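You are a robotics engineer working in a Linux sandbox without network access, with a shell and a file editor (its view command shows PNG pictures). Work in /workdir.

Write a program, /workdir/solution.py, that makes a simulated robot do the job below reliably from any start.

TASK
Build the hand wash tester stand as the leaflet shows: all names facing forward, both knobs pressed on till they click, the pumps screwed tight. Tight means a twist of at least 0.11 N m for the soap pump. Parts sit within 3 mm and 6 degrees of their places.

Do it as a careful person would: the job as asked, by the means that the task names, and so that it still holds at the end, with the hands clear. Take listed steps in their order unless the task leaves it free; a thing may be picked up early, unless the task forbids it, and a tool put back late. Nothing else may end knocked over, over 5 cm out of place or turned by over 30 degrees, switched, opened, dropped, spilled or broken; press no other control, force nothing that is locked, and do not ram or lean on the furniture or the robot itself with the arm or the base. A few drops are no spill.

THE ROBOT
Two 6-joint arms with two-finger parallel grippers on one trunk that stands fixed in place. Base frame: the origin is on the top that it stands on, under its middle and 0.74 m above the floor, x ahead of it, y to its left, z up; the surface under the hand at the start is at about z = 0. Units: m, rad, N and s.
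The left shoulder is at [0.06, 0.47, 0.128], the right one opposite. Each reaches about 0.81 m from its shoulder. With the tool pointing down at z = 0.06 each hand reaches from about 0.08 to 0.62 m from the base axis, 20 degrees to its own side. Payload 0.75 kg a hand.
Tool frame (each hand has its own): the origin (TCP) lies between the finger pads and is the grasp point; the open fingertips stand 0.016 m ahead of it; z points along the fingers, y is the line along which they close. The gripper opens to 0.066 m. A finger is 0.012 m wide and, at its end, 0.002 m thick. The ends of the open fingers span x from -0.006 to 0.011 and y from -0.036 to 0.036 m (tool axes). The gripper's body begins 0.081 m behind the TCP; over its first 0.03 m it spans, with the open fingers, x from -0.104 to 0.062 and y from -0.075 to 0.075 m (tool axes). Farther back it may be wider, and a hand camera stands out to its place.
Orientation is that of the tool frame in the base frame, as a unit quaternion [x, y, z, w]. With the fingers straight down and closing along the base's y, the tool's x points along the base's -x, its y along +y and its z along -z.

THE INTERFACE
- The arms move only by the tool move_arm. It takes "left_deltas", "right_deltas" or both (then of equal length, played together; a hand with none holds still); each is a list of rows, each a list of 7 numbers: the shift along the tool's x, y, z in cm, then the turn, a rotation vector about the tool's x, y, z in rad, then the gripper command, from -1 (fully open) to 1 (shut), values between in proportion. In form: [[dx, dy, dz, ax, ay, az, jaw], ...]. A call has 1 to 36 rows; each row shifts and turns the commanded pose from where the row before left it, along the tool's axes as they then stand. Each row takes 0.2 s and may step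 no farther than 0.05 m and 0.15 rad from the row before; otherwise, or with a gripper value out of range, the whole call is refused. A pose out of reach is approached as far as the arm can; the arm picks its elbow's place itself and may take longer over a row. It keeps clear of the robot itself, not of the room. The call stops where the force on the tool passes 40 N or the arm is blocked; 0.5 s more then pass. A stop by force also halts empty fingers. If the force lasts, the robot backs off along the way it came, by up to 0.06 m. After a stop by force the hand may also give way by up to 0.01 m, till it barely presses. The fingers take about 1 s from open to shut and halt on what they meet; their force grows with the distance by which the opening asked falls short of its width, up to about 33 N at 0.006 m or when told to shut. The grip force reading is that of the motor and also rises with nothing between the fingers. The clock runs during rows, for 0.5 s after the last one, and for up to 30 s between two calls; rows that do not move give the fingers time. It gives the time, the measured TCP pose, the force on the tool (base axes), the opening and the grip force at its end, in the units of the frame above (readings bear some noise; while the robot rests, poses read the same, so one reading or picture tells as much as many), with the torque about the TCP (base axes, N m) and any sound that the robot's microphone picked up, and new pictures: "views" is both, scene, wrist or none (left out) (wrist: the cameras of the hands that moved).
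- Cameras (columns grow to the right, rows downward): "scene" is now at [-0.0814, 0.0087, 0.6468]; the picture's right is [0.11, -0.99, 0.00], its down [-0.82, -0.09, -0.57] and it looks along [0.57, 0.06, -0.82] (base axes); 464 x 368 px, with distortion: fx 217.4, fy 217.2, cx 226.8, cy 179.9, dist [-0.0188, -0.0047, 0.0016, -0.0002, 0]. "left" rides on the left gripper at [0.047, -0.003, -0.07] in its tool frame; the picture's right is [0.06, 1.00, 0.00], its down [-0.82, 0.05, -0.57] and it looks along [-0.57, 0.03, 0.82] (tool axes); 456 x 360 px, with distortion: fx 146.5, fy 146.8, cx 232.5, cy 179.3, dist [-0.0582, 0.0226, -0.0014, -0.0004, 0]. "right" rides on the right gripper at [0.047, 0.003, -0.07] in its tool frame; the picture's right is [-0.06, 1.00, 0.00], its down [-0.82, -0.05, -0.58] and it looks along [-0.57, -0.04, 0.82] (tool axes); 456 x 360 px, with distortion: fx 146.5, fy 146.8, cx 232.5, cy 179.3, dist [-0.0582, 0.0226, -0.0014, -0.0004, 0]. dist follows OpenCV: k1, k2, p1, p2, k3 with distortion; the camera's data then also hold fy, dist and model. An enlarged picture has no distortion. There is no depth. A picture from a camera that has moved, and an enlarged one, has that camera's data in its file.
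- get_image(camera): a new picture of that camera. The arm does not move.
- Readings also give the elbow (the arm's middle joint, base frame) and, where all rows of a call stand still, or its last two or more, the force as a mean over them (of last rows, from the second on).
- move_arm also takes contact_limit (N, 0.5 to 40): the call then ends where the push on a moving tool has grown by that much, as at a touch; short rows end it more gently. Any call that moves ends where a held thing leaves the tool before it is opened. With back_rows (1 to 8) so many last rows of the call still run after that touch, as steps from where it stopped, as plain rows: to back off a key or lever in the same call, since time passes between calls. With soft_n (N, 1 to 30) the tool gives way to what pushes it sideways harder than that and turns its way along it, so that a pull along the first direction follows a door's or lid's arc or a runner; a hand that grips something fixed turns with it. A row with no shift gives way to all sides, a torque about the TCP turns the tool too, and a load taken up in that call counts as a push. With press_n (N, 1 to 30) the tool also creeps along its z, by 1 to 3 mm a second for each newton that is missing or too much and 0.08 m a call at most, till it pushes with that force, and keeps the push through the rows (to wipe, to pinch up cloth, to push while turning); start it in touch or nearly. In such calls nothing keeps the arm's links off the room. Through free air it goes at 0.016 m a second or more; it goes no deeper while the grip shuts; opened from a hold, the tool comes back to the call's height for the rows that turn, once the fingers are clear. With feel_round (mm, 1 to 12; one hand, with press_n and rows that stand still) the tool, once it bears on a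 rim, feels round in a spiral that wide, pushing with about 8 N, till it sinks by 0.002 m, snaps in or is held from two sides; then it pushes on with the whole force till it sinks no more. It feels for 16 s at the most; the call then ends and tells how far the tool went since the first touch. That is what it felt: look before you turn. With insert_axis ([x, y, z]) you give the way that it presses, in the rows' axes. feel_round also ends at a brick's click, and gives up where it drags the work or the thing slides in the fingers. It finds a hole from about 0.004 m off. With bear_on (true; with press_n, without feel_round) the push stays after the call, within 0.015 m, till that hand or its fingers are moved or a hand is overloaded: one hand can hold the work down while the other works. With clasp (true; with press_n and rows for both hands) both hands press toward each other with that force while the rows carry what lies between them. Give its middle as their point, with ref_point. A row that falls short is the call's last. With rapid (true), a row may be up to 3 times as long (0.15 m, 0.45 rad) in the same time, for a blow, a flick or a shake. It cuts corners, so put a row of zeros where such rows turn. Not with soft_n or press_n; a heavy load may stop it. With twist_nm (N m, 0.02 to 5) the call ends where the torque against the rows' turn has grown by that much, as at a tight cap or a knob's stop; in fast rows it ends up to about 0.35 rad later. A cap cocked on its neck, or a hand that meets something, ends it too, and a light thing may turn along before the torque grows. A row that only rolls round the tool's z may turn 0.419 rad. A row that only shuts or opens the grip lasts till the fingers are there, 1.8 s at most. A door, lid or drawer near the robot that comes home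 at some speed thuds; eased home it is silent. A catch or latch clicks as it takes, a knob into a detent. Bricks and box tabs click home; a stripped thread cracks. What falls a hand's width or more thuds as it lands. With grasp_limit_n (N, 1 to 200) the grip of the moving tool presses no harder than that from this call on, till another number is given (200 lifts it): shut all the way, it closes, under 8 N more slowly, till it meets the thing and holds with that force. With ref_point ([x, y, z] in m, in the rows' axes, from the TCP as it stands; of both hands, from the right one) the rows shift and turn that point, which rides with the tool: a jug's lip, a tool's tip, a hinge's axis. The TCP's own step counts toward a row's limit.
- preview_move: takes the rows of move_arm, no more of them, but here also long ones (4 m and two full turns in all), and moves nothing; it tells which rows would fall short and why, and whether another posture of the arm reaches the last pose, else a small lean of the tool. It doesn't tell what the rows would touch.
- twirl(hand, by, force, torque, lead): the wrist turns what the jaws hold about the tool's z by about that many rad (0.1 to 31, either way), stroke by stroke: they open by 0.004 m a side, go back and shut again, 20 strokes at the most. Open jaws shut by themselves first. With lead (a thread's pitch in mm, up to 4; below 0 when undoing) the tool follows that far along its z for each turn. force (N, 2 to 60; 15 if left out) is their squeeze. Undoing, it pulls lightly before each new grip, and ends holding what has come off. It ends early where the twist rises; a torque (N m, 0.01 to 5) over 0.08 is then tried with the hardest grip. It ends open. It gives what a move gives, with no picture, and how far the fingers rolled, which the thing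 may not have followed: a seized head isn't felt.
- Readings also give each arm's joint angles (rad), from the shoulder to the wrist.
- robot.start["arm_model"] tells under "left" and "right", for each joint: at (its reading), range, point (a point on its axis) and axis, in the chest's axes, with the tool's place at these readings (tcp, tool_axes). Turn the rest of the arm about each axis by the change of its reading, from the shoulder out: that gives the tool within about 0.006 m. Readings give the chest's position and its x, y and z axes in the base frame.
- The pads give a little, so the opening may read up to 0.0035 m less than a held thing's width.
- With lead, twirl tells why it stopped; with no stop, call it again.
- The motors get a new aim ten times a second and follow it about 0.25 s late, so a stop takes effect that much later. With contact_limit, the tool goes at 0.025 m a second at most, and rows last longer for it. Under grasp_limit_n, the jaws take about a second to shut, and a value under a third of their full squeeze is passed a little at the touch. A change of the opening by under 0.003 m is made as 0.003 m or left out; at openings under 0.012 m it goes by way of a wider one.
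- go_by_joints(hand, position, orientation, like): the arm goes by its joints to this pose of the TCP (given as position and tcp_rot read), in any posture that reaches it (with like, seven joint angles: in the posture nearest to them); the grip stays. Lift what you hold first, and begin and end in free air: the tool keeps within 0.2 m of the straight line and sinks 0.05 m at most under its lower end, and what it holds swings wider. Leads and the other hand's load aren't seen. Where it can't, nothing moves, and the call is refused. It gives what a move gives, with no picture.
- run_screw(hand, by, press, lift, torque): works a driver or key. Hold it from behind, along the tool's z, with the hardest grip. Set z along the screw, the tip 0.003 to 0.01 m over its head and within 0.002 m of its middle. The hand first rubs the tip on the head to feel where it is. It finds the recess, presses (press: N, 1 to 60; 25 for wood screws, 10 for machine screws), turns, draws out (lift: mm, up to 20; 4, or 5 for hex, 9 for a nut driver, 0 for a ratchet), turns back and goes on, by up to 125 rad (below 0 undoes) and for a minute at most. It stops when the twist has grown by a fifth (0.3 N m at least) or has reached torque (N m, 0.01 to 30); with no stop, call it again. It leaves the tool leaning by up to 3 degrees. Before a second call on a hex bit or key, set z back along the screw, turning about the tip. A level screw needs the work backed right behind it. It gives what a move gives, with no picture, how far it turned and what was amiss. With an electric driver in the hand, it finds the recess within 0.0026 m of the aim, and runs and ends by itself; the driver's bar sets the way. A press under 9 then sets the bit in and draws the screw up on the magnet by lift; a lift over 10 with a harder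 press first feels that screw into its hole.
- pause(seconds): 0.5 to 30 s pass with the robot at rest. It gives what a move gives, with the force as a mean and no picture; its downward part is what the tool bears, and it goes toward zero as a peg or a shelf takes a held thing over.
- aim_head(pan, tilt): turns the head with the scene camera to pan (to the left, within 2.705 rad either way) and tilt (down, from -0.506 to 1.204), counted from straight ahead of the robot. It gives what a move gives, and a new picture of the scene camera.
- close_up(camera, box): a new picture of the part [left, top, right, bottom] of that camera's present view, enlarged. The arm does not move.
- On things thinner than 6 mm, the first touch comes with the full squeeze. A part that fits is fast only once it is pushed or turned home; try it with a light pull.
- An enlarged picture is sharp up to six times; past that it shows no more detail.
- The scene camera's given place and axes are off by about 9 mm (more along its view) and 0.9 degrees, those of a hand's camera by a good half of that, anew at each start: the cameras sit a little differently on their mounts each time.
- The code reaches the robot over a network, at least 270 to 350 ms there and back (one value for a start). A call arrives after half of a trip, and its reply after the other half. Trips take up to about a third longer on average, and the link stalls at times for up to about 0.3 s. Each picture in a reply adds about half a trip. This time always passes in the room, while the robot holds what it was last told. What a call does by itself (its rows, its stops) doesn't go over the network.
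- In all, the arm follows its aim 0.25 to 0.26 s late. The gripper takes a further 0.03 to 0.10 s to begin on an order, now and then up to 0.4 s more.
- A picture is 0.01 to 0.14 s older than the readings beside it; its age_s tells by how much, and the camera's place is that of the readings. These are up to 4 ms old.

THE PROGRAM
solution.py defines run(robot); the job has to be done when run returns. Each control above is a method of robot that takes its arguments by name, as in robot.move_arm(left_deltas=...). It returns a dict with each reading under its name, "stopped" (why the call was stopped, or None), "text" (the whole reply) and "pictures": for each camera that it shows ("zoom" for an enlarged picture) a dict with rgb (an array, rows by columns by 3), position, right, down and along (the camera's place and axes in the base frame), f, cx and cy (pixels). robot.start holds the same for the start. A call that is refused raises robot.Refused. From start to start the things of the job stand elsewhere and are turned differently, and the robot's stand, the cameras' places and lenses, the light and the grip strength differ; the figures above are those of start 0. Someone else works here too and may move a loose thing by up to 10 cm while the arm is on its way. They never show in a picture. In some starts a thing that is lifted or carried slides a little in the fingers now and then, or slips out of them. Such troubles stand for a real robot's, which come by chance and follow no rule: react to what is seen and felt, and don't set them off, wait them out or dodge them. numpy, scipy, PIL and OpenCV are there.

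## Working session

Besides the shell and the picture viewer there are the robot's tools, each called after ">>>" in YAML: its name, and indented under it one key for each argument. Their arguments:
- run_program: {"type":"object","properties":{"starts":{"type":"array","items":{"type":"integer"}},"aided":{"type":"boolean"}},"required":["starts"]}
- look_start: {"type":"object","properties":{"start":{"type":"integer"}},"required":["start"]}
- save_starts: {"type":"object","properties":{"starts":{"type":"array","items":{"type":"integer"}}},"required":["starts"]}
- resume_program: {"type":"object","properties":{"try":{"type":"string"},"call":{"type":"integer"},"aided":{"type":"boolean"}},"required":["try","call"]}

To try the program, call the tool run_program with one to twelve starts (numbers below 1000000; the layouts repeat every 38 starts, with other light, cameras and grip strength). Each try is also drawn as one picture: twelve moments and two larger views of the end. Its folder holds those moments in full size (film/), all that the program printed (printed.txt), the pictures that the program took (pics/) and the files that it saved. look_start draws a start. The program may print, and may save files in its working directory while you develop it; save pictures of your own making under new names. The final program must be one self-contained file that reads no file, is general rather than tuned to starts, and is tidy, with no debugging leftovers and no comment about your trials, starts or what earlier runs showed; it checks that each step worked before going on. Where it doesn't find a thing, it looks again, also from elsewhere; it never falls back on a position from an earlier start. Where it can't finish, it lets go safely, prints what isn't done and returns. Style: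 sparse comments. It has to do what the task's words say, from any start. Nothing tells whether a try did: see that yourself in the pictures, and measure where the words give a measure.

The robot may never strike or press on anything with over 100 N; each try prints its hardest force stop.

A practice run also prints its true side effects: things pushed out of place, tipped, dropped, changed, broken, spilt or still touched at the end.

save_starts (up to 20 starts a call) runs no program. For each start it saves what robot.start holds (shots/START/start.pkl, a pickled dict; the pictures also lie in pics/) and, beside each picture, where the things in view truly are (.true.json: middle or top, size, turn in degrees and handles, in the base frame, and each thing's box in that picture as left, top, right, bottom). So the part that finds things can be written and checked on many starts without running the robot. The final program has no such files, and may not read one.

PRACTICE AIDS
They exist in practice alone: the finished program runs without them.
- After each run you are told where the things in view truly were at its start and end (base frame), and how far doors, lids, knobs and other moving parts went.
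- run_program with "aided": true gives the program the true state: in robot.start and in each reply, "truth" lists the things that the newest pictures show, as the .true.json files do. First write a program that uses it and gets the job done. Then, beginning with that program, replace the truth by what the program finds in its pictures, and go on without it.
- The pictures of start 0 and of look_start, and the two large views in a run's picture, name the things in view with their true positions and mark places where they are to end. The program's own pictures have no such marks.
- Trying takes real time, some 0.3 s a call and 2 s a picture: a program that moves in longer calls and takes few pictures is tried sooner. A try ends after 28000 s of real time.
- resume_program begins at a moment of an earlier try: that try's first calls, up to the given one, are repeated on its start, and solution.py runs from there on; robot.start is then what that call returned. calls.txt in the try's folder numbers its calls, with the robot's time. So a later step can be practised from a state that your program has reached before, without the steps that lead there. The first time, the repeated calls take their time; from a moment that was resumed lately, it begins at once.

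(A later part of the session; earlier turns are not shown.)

>>> run_program:
  starts: [87,92,77,82,119,122,124,127,128,131,132,133]
  aided: true

```text
start 87: the program ran to its end; ended at 1942 s after 705 calls; force stops 0; side effects: none; picture: runs/031_start87/film.png
truly, at the start (base frame, m): tester base middle [0.325, -0.007, 0.048], turned -93.0 degrees; pink tester bottle middle [0.536, 0.299, 0.047], turned 50.0 degrees; pink scent tile middle [0.23, 0.0, 0.015], turned -167.0 degrees; yellow tester bottle middle [0.392, 0.211, 0.047], turned -173.0 degrees; yellow scent tile middle [0.206, 0.215, 0.015], turned 90.0 degrees; green tester bottle middle [0.269, 0.196, 0.047], turned 33.0 degrees; green scent tile middle [0.436, 0.323, 0.015], turned -130.0 degrees; purple tester bottle middle [0.483, 0.395, 0.047], turned -62.0 degrees; purple scent tile middle [0.1, 0.241, 0.015], turned -121.0 degrees; locking bar middle [0.437, -0.005, 0.015], turned -90.0 degrees; soap pump middle [0.486, -0.239, 0.019], turned -81.0 degrees; soap pump middle [0.276, -0.311, 0.019], turned 126.0 degrees; soap pump middle [0.12, -0.022, 0.019], turned 75.0 degrees; soap pump middle [0.194, -0.269, 0.019], turned 123.0 degrees; locking knob middle [0.224, 0.12, 0.009], turned 51.0 degrees; locking knob middle [0.456, -0.362, 0.009], turned -41.0 degrees
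truly, at the end (base frame, m): tester base middle [0.324, -0.007, 0.048], turned -92.0 degrees; pink tester bottle middle [0.344, 0.082, 0.055], turned -93.0 degrees; pink scent tile middle [0.293, 0.084, 0.031], turned -92.0 degrees; yellow tester bottle middle [0.341, 0.022, 0.055], turned -93.0 degrees; yellow scent tile middle [0.29, 0.024, 0.031], turned -92.0 degrees; green tester bottle middle [0.339, -0.038, 0.055], turned -93.0 degrees; green scent tile middle [0.288, -0.036, 0.031], turned -92.0 degrees; purple tester bottle middle [0.336, -0.098, 0.055], turned -93.0 degrees; purple scent tile middle [0.285, -0.095, 0.031], turned -93.0 degrees; locking bar middle [0.34, -0.008, 0.082], turned -92.0 degrees; soap pump middle [0.333, -0.038, 0.077], turned -92.0 degrees; soap pump middle [0.338, 0.082, 0.077], turned -94.0 degrees; soap pump middle [0.33, -0.097, 0.077], turned -93.0 degrees; soap pump middle [0.336, 0.024, 0.077], turned -114.0 degrees; locking knob middle [0.346, 0.128, 0.095], turned -42.0 degrees; locking knob middle [0.334, -0.144, 0.095], turned 121.0 degrees
pump: the pump needs another grasp
The stand is built.

start 92: the program ran to its end; ended at 1755 s after 658 calls; force stops 0; side effects: none; picture: runs/031_start92/film.png
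truly, at the start (base frame, m): tester base middle [0.306, 0.042, 0.048], turned -95.0 degrees; pink tester bottle middle [0.168, 0.334, 0.047], turned 89.0 degrees; pink scent tile middle [0.217, 0.126, 0.015], turned -81.0 degrees; yellow tester bottle middle [0.242, 0.333, 0.047], turned -158.0 degrees; yellow scent tile middle [0.309, 0.384, 0.015], turned 101.0 degrees; green tester bottle middle [0.42, 0.361, 0.047], turned 177.0 degrees; green scent tile middle [0.363, 0.267, 0.015], turned -165.0 degrees; purple tester bottle middle [0.448, 0.217, 0.047], turned 128.0 degrees; purple scent tile middle [0.109, 0.131, 0.015], turned -93.0 degrees; locking bar middle [0.431, -0.024, 0.015], turned -86.0 degrees; soap pump middle [0.116, -0.037, 0.019], turned 14.0 degrees; soap pump middle [0.19, -0.326, 0.019], turned 120.0 degrees; soap pump middle [0.335, -0.199, 0.061], turned 44.0 degrees; soap pump middle [0.523, -0.279, 0.019], turned -72.0 degrees; locking knob middle [0.161, -0.2, 0.009], turned -177.0 degrees; locking knob middle [0.271, -0.299, 0.009], turned 87.0 degrees
truly, at the end (base frame, m): tester base middle [0.303, 0.041, 0.048], turned -95.0 degrees; pink tester bottle middle [0.326, 0.13, 0.055], turned -95.0 degrees; pink scent tile middle [0.276, 0.134, 0.031], turned -96.0 degrees; yellow tester bottle middle [0.321, 0.07, 0.055], turned -96.0 degrees; yellow scent tile middle [0.27, 0.074, 0.031], turned -95.0 degrees; green tester bottle middle [0.316, 0.01, 0.055], turned -96.0 degrees; green scent tile middle [0.265, 0.014, 0.031], turned -95.0 degrees; purple tester bottle middle [0.311, -0.05, 0.055], turned -96.0 degrees; purple scent tile middle [0.26, -0.045, 0.031], turned -95.0 degrees; locking bar middle [0.319, 0.04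, 0.082], turned -95.0 degrees; soap pump middle [0.311, 0.012, 0.077], turned -111.0 degrees; soap pump middle [0.316, 0.071, 0.077], turned -99.0 degrees; soap pump middle [0.321, 0.13, 0.077], turned -92.0 degrees; soap pump middle [0.305, -0.049, 0.077], turned -92.0 degrees; locking knob middle [0.306, -0.096, 0.095], turned 163.0 degrees; locking knob middle [0.331, 0.175, 0.095], turned -137.0 degrees
The stand is built.

start 77: the program ran to its end; ended at 1764 s after 664 calls; force stops 0; side effects: none; picture: runs/031_start77/film.png
truly, at the start (base frame, m): tester base middle [0.317, 0.016, 0.048], turned -87.0 degrees; pink tester bottle middle [0.466, 0.414, 0.047], turned -84.0 degrees; pink scent tile middle [0.052, 0.13, 0.015], turned 67.0 degrees; yellow tester bottle middle [0.203, 0.33, 0.047], turned -114.0 degrees; yellow scent tile middle [0.224, 0.246, 0.015], turned 79.0 degrees; green tester bottle middle [0.545, 0.322, 0.047], turned -157.0 degrees; green scent tile middle [0.087, 0.064, 0.015], turned -34.0 degrees; purple tester bottle middle [0.289, 0.235, 0.047], turned 165.0 degrees; purple scent tile middle [0.27, 0.401, 0.015], turned 68.0 degrees; locking bar middle [0.424, 0.015, 0.015], turned -88.0 degrees; soap pump middle [0.118, -0.04, 0.019], turned 124.0 degrees; soap pump middle [0.215, -0.311, 0.019], turned 134.0 degrees; soap pump middle [0.305, -0.273, 0.019], turned -57.0 degrees; soap pump middle [0.501, -0.339, 0.019], turned -29.0 degrees; locking knob middle [0.301, -0.37, 0.009], turned -61.0 degrees; locking knob middle [0.218, 0.012, 0.009], turned 152.0 degrees
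truly, at the end (base frame, m): tester base middle [0.313, 0.02, 0.048], turned -88.0 degrees; pink tester bottle middle [0.325, 0.111, 0.055], turned -89.0 degrees; pink scent tile middle [0.274, 0.108, 0.031], turned -88.0 degrees; yellow tester bottle middle [0.327, 0.051, 0.055], turned -88.0 degrees; yellow scent tile middle [0.276, 0.048, 0.031], turned -88.0 degrees; green tester bottle middle [0.33, -0.009, 0.055], turned -88.0 degrees; green scent tile middle [0.279, -0.011, 0.031], turned -88.0 degrees; purple tester bottle middle [0.333, -0.069, 0.055], turned -88.0 degrees; purple scent tile middle [0.282, -0.072, 0.031], turned -88.0 degrees; locking bar middle [0.328, 0.02, 0.082], turned -88.0 degrees; soap pump middle [0.327, -0.069, 0.077], turned -89.0 degrees; soap pump middle [0.325, -0.009, 0.077], turned -93.0 degrees; soap pump middle [0.319, 0.111, 0.077], turned -91.0 degrees; soap pump middle [0.321, 0.051, 0.077], turned -88.0 degrees; locking knob middle [0.334, -0.115, 0.095], turned 45.0 degrees; locking knob middle [0.323, 0.157, 0.095], turned 49.0 degrees
The stand is built.

start 82: the program ran to its end; ended at 1985 s after 720 calls; force stops 0; side effects: none; picture: runs/031_start82/film.png
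truly, at the start (base frame, m): tester base middle [0.324, -0.025, 0.048], turned -95.0 degrees; pink tester bottle middle [0.193, 0.285, 0.047], turned -134.0 degrees; pink scent tile middle [0.115, 0.037, 0.015], turned -166.0 degrees; yellow tester bottle middle [0.261, 0.323, 0.047], turned 177.0 degrees; yellow scent tile middle [0.041, 0.163, 0.015], turned -91.0 degrees; green tester bottle middle [0.309, 0.215, 0.047], turned 9.0 degrees; green scent tile middle [0.449, 0.269, 0.015], turned 137.0 degrees; purple tester bottle middle [0.353, 0.289, 0.047], turned -154.0 degrees; purple scent tile middle [0.411, 0.377, 0.015], turned -126.0 degrees; locking bar middle [0.446, -0.023, 0.015], turned -98.0 degrees; soap pump middle [0.224, 0.037, 0.019], turned -46.0 degrees; soap pump middle [0.466, -0.254, 0.019], turned 114.0 degrees; soap pump middle [0.215, -0.272, 0.019], turned -98.0 degrees; soap pump middle [0.321, -0.29, 0.019], turned -58.0 degrees; locking knob middle [0.483, -0.413, 0.009], turned 104.0 degrees; locking knob middle [0.145, -0.024, 0.009], turned -171.0 degrees
truly, at the end (base frame, m): tester base middle [0.322, -0.023, 0.048], turned -95.0 degrees; pink tester bottle middle [0.346, 0.065, 0.055], turned -95.0 degrees; pink scent tile middle [0.295, 0.069, 0.031], turned -95.0 degrees; yellow tester bottle middle [0.341, 0.005, 0.055], turned -95.0 degrees; yellow scent tile middle [0.29, 0.009, 0.031], turned -95.0 degrees; green tester bottle middle [0.336, -0.055, 0.055], turned -95.0 degrees; green scent tile middle [0.285, -0.051, 0.031], turned -95.0 degrees; purple tester bottle middle [0.331, -0.115, 0.055], turned -95.0 degrees; purple scent tile middle [0.28, -0.111, 0.031], turned -95.0 degrees; locking bar middle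 [0.339, -0.025, 0.082], turned -95.0 degrees; soap pump middle [0.335, 0.005, 0.077], turned -93.0 degrees; soap pump middle [0.34, 0.065, 0.077], turned -96.0 degrees; soap pump middle [0.331, -0.053, 0.077], turned -111.0 degrees; soap pump middle [0.326, -0.114, 0.077], turned -98.0 degrees; locking knob middle [0.327, -0.16, 0.095], turned 115.0 degrees; locking knob middle [0.35, 0.111, 0.095], turned -145.0 degrees
The stand is built.

start 119: the program ran to its end; ended at 1728 s after 666 calls; force stops 0; side effects: none; picture: runs/031_start119/film.png
truly, at the start (base frame, m): tester base middle [0.301, 0.057, 0.048], turned -90.0 degrees; pink tester bottle middle [0.384, 0.447, 0.047], turned 13.0 degrees; pink scent tile middle [0.053, 0.286, 0.015], turned 98.0 degrees; yellow tester bottle middle [0.37, 0.344, 0.047], turned 165.0 degrees; yellow scent tile middle [0.392, 0.16, 0.015], turned 150.0 degrees; green tester bottle middle [0.447, 0.36, 0.047], turned 63.0 degrees; green scent tile middle [0.145, 0.106, 0.015], turned -171.0 degrees; purple tester bottle middle [0.25, 0.3, 0.047], turned 85.0 degrees; purple scent tile middle [0.175, 0.363, 0.015], turned -114.0 degrees; locking bar middle [0.463, 0.109, 0.015], turned -93.0 degrees; soap pump middle [0.375, 0.017, 0.019], turned 108.0 degrees; soap pump middle [0.118, -0.026, 0.019], turned 0.0 degrees; soap pump middle [0.093, -0.177, 0.019], turned -173.0 degrees; soap pump middle [0.303, -0.328, 0.019], turned -3.0 degrees; locking knob middle [0.52, -0.214, 0.009], turned 59.0 degrees; locking knob middle [0.214, 0.042, 0.009], turned 120.0 degrees
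truly, at the end (base frame, m): tester base middle [0.3, 0.057, 0.048], turned -90.0 degrees; pink tester bottle middle [0.316, 0.147, 0.055], turned -90.0 degrees; pink scent tile middle [0.265, 0.146, 0.031], turned -90.0 degrees; yellow tester bottle middle [0.316, 0.086, 0.055], turned -90.0 degrees; yellow scent tile middle [0.265, 0.086, 0.031], turned -90.0 degrees; green tester bottle middle [0.316, 0.027, 0.055], turned -90.0 degrees; green scent tile middle [0.265, 0.026, 0.031], turned -90.0 degrees; purple tester bottle middle [0.316, -0.034, 0.055], turned -90.0 degrees; purple scent tile middle [0.265, -0.034, 0.031], turned -90.0 degrees; locking bar middle [0.316, 0.057, 0.082], turned -90.0 degrees; soap pump middle [0.31, -0.033, 0.077], turned -91.0 degrees; soap pump middle [0.31, 0.027, 0.077], turned -91.0 degrees; soap pump middle [0.311, 0.086, 0.077], turned -91.0 degrees; soap pump middle [0.31, 0.147, 0.077], turned -90.0 degrees; locking knob middle [0.316, -0.079, 0.095], turned 59.0 degrees; locking knob middle [0.316, 0.193, 0.095], turned -106.0 degrees
The stand is built.

start 122: the program ran to its end; ended at 1904 s after 735 calls; force stops 0; side effects: none; picture: runs/031_start122/film.png
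truly, at the start (base frame, m): tester base middle [0.318, -0.022, 0.048], turned -83.0 degrees; pink tester bottle middle [0.323, 0.197, 0.047], turned -48.0 degrees; pink scent tile middle [0.554, 0.323, 0.015], turned -43.0 degrees; yellow tester bottle middle [0.415, 0.236, 0.047], turned 151.0 degrees; yellow scent tile middle [0.194, 0.058, 0.015], turned 104.0 degrees; green tester bottle middle [0.157, 0.176, 0.047], turned 98.0 degrees; green scent tile middle [0.173, -0.073, 0.015], turned 144.0 degrees; purple tester bottle middle [0.291, 0.409, 0.047], turned 163.0 degrees; purple scent tile middle [0.179, -0.002, 0.015], turned -142.0 degrees; locking bar middle [0.435, -0.005, 0.015], turned -90.0 degrees; soap pump middle [0.162, -0.244, 0.019], turned -17.0 degrees; soap pump middle [0.572, -0.313, 0.019], turned -153.0 degrees; soap pump middle [0.271, -0.389, 0.019], turned 169.0 degrees; soap pump middle [0.406, -0.376, 0.019], turned 38.0 degrees; locking knob middle [0.207, -0.132, 0.009], turned 73.0 degrees; locking knob middle [0.24, -0.288, 0.009], turned 93.0 degrees
truly, at the end (base frame, m): tester base middle [0.317, -0.022, 0.048], turned -83.0 degrees; pink tester bottle middle [0.322, 0.069, 0.055], turned -84.0 degrees; pink scent tile middle [0.272, 0.063, 0.031], turned -83.0 degrees; yellow tester bottle middle [0.329, 0.01, 0.055], turned -84.0 degrees; yellow scent tile middle [0.279, 0.005, 0.031], turned -83.0 degrees; green tester bottle middle [0.336, -0.05, 0.055], turned -83.0 degrees; green scent tile middle [0.286, -0.055, 0.031], turned -84.0 degrees; purple tester bottle middle [0.343, -0.109, 0.055], turned -83.0 degrees; purple scent tile middle [0.293, -0.115, 0.031], turned -83.0 degrees; locking bar middle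 [0.332, -0.02, 0.082], turned -83.0 degrees; soap pump middle [0.323, 0.01, 0.077], turned -85.0 degrees; soap pump middle [0.338, -0.11, 0.077], turned -85.0 degrees; soap pump middle [0.33, -0.05, 0.077], turned -86.0 degrees; soap pump middle [0.316, 0.069, 0.077], turned -87.0 degrees; locking knob middle [0.348, -0.155, 0.095], turned -52.0 degrees; locking knob middle [0.316, 0.115, 0.095], turned -139.0 degrees
purple bottle: the purple bottle has slid in the fingers
pump: the pump needs another grasp
pump: the pump isn't where it was
The stand is built.

start 124: the program ran to its end; ended at 2031 s after 751 calls; force stops 0; side effects: none; picture: runs/031_start124/film.png
truly, at the start (base frame, m): tester base middle [0.313, 0.035, 0.048], turned -93.0 degrees; pink tester bottle middle [0.338, 0.396, 0.047], turned 61.0 degrees; pink scent tile middle [0.418, 0.319, 0.015], turned -33.0 degrees; yellow tester bottle middle [0.555, 0.262, 0.047], turned -134.0 degrees; yellow scent tile middle [0.044, 0.189, 0.015], turned 41.0 degrees; green tester bottle middle [0.333, 0.246, 0.047], turned 106.0 degrees; green scent tile middle [0.117, 0.13, 0.015], turned -37.0 degrees; purple tester bottle middle [0.55, 0.349, 0.047], turned 69.0 degrees; purple scent tile middle [0.19, 0.037, 0.015], turned 91.0 degrees; locking bar middle [0.439, 0.061, 0.015], turned -102.0 degrees; soap pump middle [0.412, -0.191, 0.019], turned -155.0 degrees; soap pump middle [0.277, -0.277, 0.019], turned -13.0 degrees; soap pump middle [0.52, -0.285, 0.019], turned 59.0 degrees; soap pump middle [0.08, -0.19, 0.019], turned -10.0 degrees; locking knob middle [0.424, -0.122, 0.009], turned 179.0 degrees; locking knob middle [0.274, -0.167, 0.009], turned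 23.0 degrees
truly, at the end (base frame, m): tester base middle [0.311, 0.035, 0.048], turned -93.0 degrees; pink tester bottle middle [0.332, 0.125, 0.055], turned -94.0 degrees; pink scent tile middle [0.281, 0.127, 0.031], turned -93.0 degrees; yellow tester bottle middle [0.329, 0.064, 0.055], turned -94.0 degrees; yellow scent tile middle [0.278, 0.067, 0.031], turned -93.0 degrees; green tester bottle middle [0.325, 0.005, 0.055], turned -94.0 degrees; green scent tile middle [0.275, 0.007, 0.031], turned -93.0 degrees; purple tester bottle middle [0.322, -0.055, 0.055], turned -93.0 degrees; purple scent tile middle [0.271, -0.052, 0.031], turned -93.0 degrees; locking bar middle [0.327, 0.035, 0.082], turned 87.0 degrees; soap pump middle [0.323, 0.065, 0.077], turned -94.0 degrees; soap pump middle [0.32, 0.005, 0.077], turned -97.0 degrees; soap pump middle [0.317, -0.055, 0.077], turned -95.0 degrees; soap pump middle [0.326, 0.125, 0.077], turned -94.0 degrees; locking knob middle [0.334, 0.17, 0.095], turned 102.0 degrees; locking knob middle [0.32, -0.101, 0.095], turned -24.0 degrees
pump: the pump needs another grasp
The stand is built.

start 127: the program ran to its end; ended at 1983 s after 777 calls; force stops 0; side effects: none; picture: runs/031_start127/film.png
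truly, at the start (base frame, m): tester base middle [0.303, -0.005, 0.048], turned -90.0 degrees; pink tester bottle middle [0.44, 0.215, 0.047], turned -166.0 degrees; pink scent tile middle [0.136, 0.057, 0.015], turned 21.0 degrees; yellow tester bottle middle [0.533, 0.242, 0.047], turned -28.0 degrees; yellow scent tile middle [0.213, 0.151, 0.015], turned -151.0 degrees; green tester bottle middle [0.371, 0.207, 0.047], turned -61.0 degrees; green scent tile middle [0.39, 0.312, 0.015], turned -166.0 degrees; purple tester bottle middle [0.303, 0.217, 0.047], turned 92.0 degrees; purple scent tile middle [0.075, 0.089, 0.015], turned -13.0 degrees; locking bar middle [0.452, -0.012, 0.015], turned -93.0 degrees; soap pump middle [0.278, -0.306, 0.019], turned 89.0 degrees; soap pump middle [0.448, -0.326, 0.019], turned 43.0 degrees; soap pump middle [0.17, -0.068, 0.019], turned 92.0 degrees; soap pump middle [0.093, -0.246, 0.019], turned 61.0 degrees; locking knob middle [0.395, 0.022, 0.009], turned -168.0 degrees; locking knob middle [0.281, -0.222, 0.009], turned 140.0 degrees
truly, at the end (base frame, m): tester base middle [0.301, -0.005, 0.048], turned -90.0 degrees; pink tester bottle middle [0.317, 0.085, 0.055], turned -91.0 degrees; pink scent tile middle [0.266, 0.085, 0.031], turned -90.0 degrees; yellow tester bottle middle [0.317, 0.025, 0.055], turned -90.0 degrees; yellow scent tile middle [0.267, 0.025, 0.031], turned -90.0 degrees; green tester bottle middle [0.317, -0.035, 0.055], turned -90.0 degrees; green scent tile middle [0.267, -0.035, 0.031], turned -90.0 degrees; purple tester bottle middle [0.317, -0.095, 0.055], turned -90.0 degrees; purple scent tile middle [0.266, -0.095, 0.031], turned -90.0 degrees; locking bar middle [0.318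, -0.005, 0.082], turned -90.0 degrees; soap pump middle [0.312, -0.035, 0.077], turned -89.0 degrees; soap pump middle [0.312, 0.025, 0.077], turned -88.0 degrees; soap pump middle [0.312, -0.095, 0.077], turned -91.0 degrees; soap pump middle [0.312, 0.085, 0.077], turned -92.0 degrees; locking knob middle [0.317, 0.131, 0.095], turned 11.0 degrees; locking knob middle [0.317, -0.141, 0.095], turned -143.0 degrees
purple bottle: stopped in row 7 (left hand): the held thing left the tool; the commanded pose is now the measured one
The stand is built.

start 128: the program ran to its end; ended at 1875 s after 701 calls; force stops 0; side effects: none; picture: runs/031_start128/film.png
truly, at the start (base frame, m): tester base middle [0.304, 0.06, 0.048], turned 90.0 degrees; pink tester bottle middle [0.317, 0.269, 0.047], turned 94.0 degrees; pink scent tile middle [0.121, 0.121, 0.015], turned 2.0 degrees; yellow tester bottle middle [0.228, 0.333, 0.047], turned 40.0 degrees; yellow scent tile middle [0.26, 0.251, 0.015], turned 120.0 degrees; green tester bottle middle [0.321, 0.455, 0.047], turned 52.0 degrees; green scent tile middle [0.405, 0.274, 0.015], turned 28.0 degrees; purple tester bottle middle [0.119, 0.029, 0.047], turned -152.0 degrees; purple scent tile middle [0.194, 0.237, 0.015], turned 8.0 degrees; locking bar middle [0.434, 0.04, 0.015], turned -93.0 degrees; soap pump middle [0.213, -0.347, 0.019], turned 97.0 degrees; soap pump middle [0.197, 0.091, 0.019], turned -53.0 degrees; soap pump middle [0.227, -0.151, 0.019], turned -151.0 degrees; locking knob middle [0.173, -0.066, 0.009], turned -61.0 degrees; locking knob middle [0.127, -0.147, 0.009], turned -93.0 degrees; bar rest middle [0.434, 0.04, 0.006], turned -93.0 degrees
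truly, at the end (base frame, m): tester base middle [0.303, 0.061, 0.048], turned 89.0 degrees; pink tester bottle middle [0.286, -0.029, 0.055], turned 89.0 degrees; pink scent tile middle [0.338, -0.029, 0.031], turned 89.0 degrees; yellow tester bottle middle [0.287, 0.031, 0.055], turned 89.0 degrees; yellow scent tile middle [0.338, 0.03, 0.031], turned 89.0 degrees; green tester bottle middle [0.287, 0.092, 0.055], turned 89.0 degrees; green scent tile middle [0.339, 0.09, 0.031], turned 89.0 degrees; purple tester bottle middle [0.288, 0.151, 0.055], turned 89.0 degrees; purple scent tile middle [0.34, 0.15, 0.031], turned 90.0 degrees; locking bar middle [0.287, 0.062, 0.082], turned -90.0 degrees; soap pump middle [0.293, 0.092, 0.077], turned 93.0 degrees; soap pump middle [0.292, -0.029, 0.077], turned 89.0 degrees; soap pump middle [0.293, 0.031, 0.077], turned 89.0 degrees; soap pump middle [0.294, 0.151, 0.077], turned 86.0 degrees; locking knob middle [0.289, 0.197, 0.095], turned 130.0 degrees; locking knob middle [0.286, -0.075, 0.095], turned -127.0 degrees
The stand is built.

start 131: the program ran to its end; ended at 1819 s after 657 calls; force stops 1, the hardest at 40 N; side effects: none; picture: runs/031_start131/film.png
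truly, at the start (base frame, m): tester base middle [0.312, -0.009, 0.048], turned -91.0 degrees; pink tester bottle middle [0.493, 0.386, 0.047], turned 29.0 degrees; pink scent tile middle [0.191, 0.167, 0.015], turned 71.0 degrees; yellow tester bottle middle [0.145, 0.04, 0.047], turned 87.0 degrees; yellow scent tile middle [0.406, 0.33, 0.015], turned 57.0 degrees; green tester bottle middle [0.581, 0.303, 0.047], turned -1.0 degrees; green scent tile middle [0.245, 0.199, 0.015], turned 152.0 degrees; purple tester bottle middle [0.362, 0.265, 0.047], turned -106.0 degrees; purple scent tile middle [0.306, 0.286, 0.015], turned 79.0 degrees; locking bar middle [0.417, 0.035, 0.015], turned -87.0 degrees; soap pump middle [0.215, -0.144, 0.019], turned 136.0 degrees; soap pump middle [0.201, -0.356, 0.019], turned 90.0 degrees; soap pump middle [0.111, -0.171, 0.019], turned 43.0 degrees; soap pump middle [0.522, -0.296, 0.019], turned -127.0 degrees; locking knob middle [0.551, -0.37, 0.009], turned -146.0 degrees; locking knob middle [0.276, -0.192, 0.009], turned -78.0 degrees
truly, at the end (base frame, m): tester base middle [0.309, -0.007, 0.048], turned -91.0 degrees; pink tester bottle middle [0.327, 0.083, 0.055], turned -92.0 degrees; pink scent tile middle [0.277, 0.084, 0.031], turned -91.0 degrees; yellow tester bottle middle [0.326, 0.023, 0.055], turned -92.0 degrees; yellow scent tile middle [0.275, 0.024, 0.031], turned -91.0 degrees; green tester bottle middle [0.324, -0.037, 0.055], turned -91.0 degrees; green scent tile middle [0.273, -0.035, 0.031], turned -92.0 degrees; purple tester bottle middle [0.323, -0.097, 0.055], turned -92.0 degrees; purple scent tile middle [0.272, -0.096, 0.031], turned -91.0 degrees; locking bar middle [0.325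, -0.008, 0.082], turned -92.0 degrees; soap pump middle [0.322, 0.084, 0.077], turned -95.0 degrees; soap pump middle [0.32, 0.024, 0.077], turned -94.0 degrees; soap pump middle [0.319, -0.037, 0.077], turned -93.0 degrees; soap pump middle [0.317, -0.097, 0.077], turned -94.0 degrees; locking knob middle [0.329, 0.129, 0.095], turned 151.0 degrees; locking knob middle [0.322, -0.143, 0.095], turned 145.0 degrees
pump: the pump needs another grasp
The stand is built.

start 132: the program ran to its end; ended at 1920 s after 714 calls; force stops 0; side effects: none; picture: runs/031_start132/film.png
truly, at the start (base frame, m): tester base middle [0.303, 0.045, 0.048], turned -90.0 degrees; pink tester bottle middle [0.302, 0.338, 0.047], turned 56.0 degrees; pink scent tile middle [0.489, 0.02, 0.015], turned -92.0 degrees; yellow tester bottle middle [0.522, 0.397, 0.047], turned -105.0 degrees; yellow scent tile middle [0.226, 0.42, 0.015], turned 30.0 degrees; green tester bottle middle [0.159, 0.244, 0.047], turned -168.0 degrees; green scent tile middle [0.386, 0.34, 0.015], turned 53.0 degrees; purple tester bottle middle [0.151, 0.141, 0.047], turned -38.0 degrees; purple scent tile middle [0.255, 0.256, 0.015], turned -48.0 degrees; locking bar middle [0.419, 0.097, 0.015], turned -98.0 degrees; soap pump middle [0.312, -0.338, 0.019], turned -169.0 degrees; soap pump middle [0.55, -0.262, 0.019], turned 158.0 degrees; soap pump middle [0.166, -0.137, 0.019], turned -117.0 degrees; soap pump middle [0.174, 0.026, 0.019], turned 126.0 degrees; locking knob middle [0.364, -0.348, 0.009], turned -176.0 degrees; locking knob middle [0.183, -0.254, 0.009], turned -19.0 degrees
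truly, at the end (base frame, m): tester base middle [0.3, 0.041, 0.048], turned -90.0 degrees; pink tester bottle middle [0.316, 0.131, 0.055], turned -91.0 degrees; pink scent tile middle [0.266, 0.131, 0.031], turned -91.0 degrees; yellow tester bottle middle [0.316, 0.071, 0.055], turned -91.0 degrees; yellow scent tile middle [0.265, 0.072, 0.031], turned -91.0 degrees; green tester bottle middle [0.315, 0.011, 0.055], turned -91.0 degrees; green scent tile middle [0.265, 0.012, 0.031], turned -91.0 degrees; purple tester bottle middle [0.315, -0.049, 0.055], turned -91.0 degrees; purple scent tile middle [0.264, -0.048, 0.031], turned -90.0 degrees; locking bar middle [0.316, 0.041, 0.082], turned 90.0 degrees; soap pump middle [0.31, 0.071, 0.077], turned -89.0 degrees; soap pump middle [0.309, -0.049, 0.077], turned -94.0 degrees; soap pump middle [0.311, 0.131, 0.077], turned -90.0 degrees; soap pump middle [0.31, 0.011, 0.077], turned -92.0 degrees; locking knob middle [0.315, -0.095, 0.095], turned -131.0 degrees; locking knob middle [0.317, 0.177, 0.095], turned -129.0 degrees
The stand is built.

start 133: the program ran to its end; ended at 1955 s after 719 calls; force stops 0; side effects: none; picture: runs/031_start133/film.png
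truly, at the start (base frame, m): tester base middle [0.31, 0.06, 0.048], turned -84.0 degrees; pink tester bottle middle [0.637, 0.342, 0.047], turned 87.0 degrees; pink scent tile middle [0.099, 0.086, 0.015], turned 67.0 degrees; yellow tester bottle middle [0.151, 0.301, 0.047], turned 174.0 degrees; yellow scent tile middle [0.094, 0.168, 0.015], turned -30.0 degrees; green tester bottle middle [0.385, 0.286, 0.047], turned 102.0 degrees; green scent tile middle [0.233, 0.372, 0.015], turned 137.0 degrees; purple tester bottle middle [0.219, 0.288, 0.047], turned 128.0 degrees; purple scent tile middle [0.522, 0.431, 0.015], turned -33.0 degrees; locking bar middle [0.435, 0.051, 0.015], turned -89.0 degrees; soap pump middle [0.182, -0.22, 0.019], turned -133.0 degrees; soap pump middle [0.314, -0.205, 0.061], turned -145.0 degrees; soap pump middle [0.189, -0.337, 0.019], turned 84.0 degrees; soap pump middle [0.52, -0.272, 0.019], turned 151.0 degrees; locking knob middle [0.209, -0.056, 0.009], turned -103.0 degrees; locking knob middle [0.414, -0.301, 0.009], turned 131.0 degrees
truly, at the end (base frame, m): tester base middle [0.306, 0.062, 0.048], turned -83.0 degrees; pink tester bottle middle [0.311, 0.153, 0.055], turned -83.0 degrees; pink scent tile middle [0.26, 0.147, 0.031], turned -83.0 degrees; yellow tester bottle middle [0.318, 0.094, 0.055], turned -84.0 degrees; yellow scent tile middle [0.268, 0.087, 0.031], turned -83.0 degrees; green tester bottle middle [0.325, 0.034, 0.055], turned -83.0 degrees; green scent tile middle [0.275, 0.028, 0.031], turned -83.0 degrees; purple tester bottle middle [0.333, -0.025, 0.055], turned -83.0 degrees; purple scent tile middle [0.282, -0.032, 0.031], turned -83.0 degrees; locking bar middle [0.322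, 0.064, 0.082], turned 97.0 degrees; soap pump middle [0.32, 0.033, 0.077], turned -83.0 degrees; soap pump middle [0.313, 0.093, 0.077], turned -85.0 degrees; soap pump middle [0.305, 0.153, 0.077], turned -86.0 degrees; soap pump middle [0.327, -0.026, 0.077], turned -84.0 degrees; locking knob middle [0.338, -0.071, 0.095], turned 83.0 degrees; locking knob middle [0.305, 0.199, 0.095], turned 67.0 degrees
pump: the pump needs another grasp
The stand is built.
```

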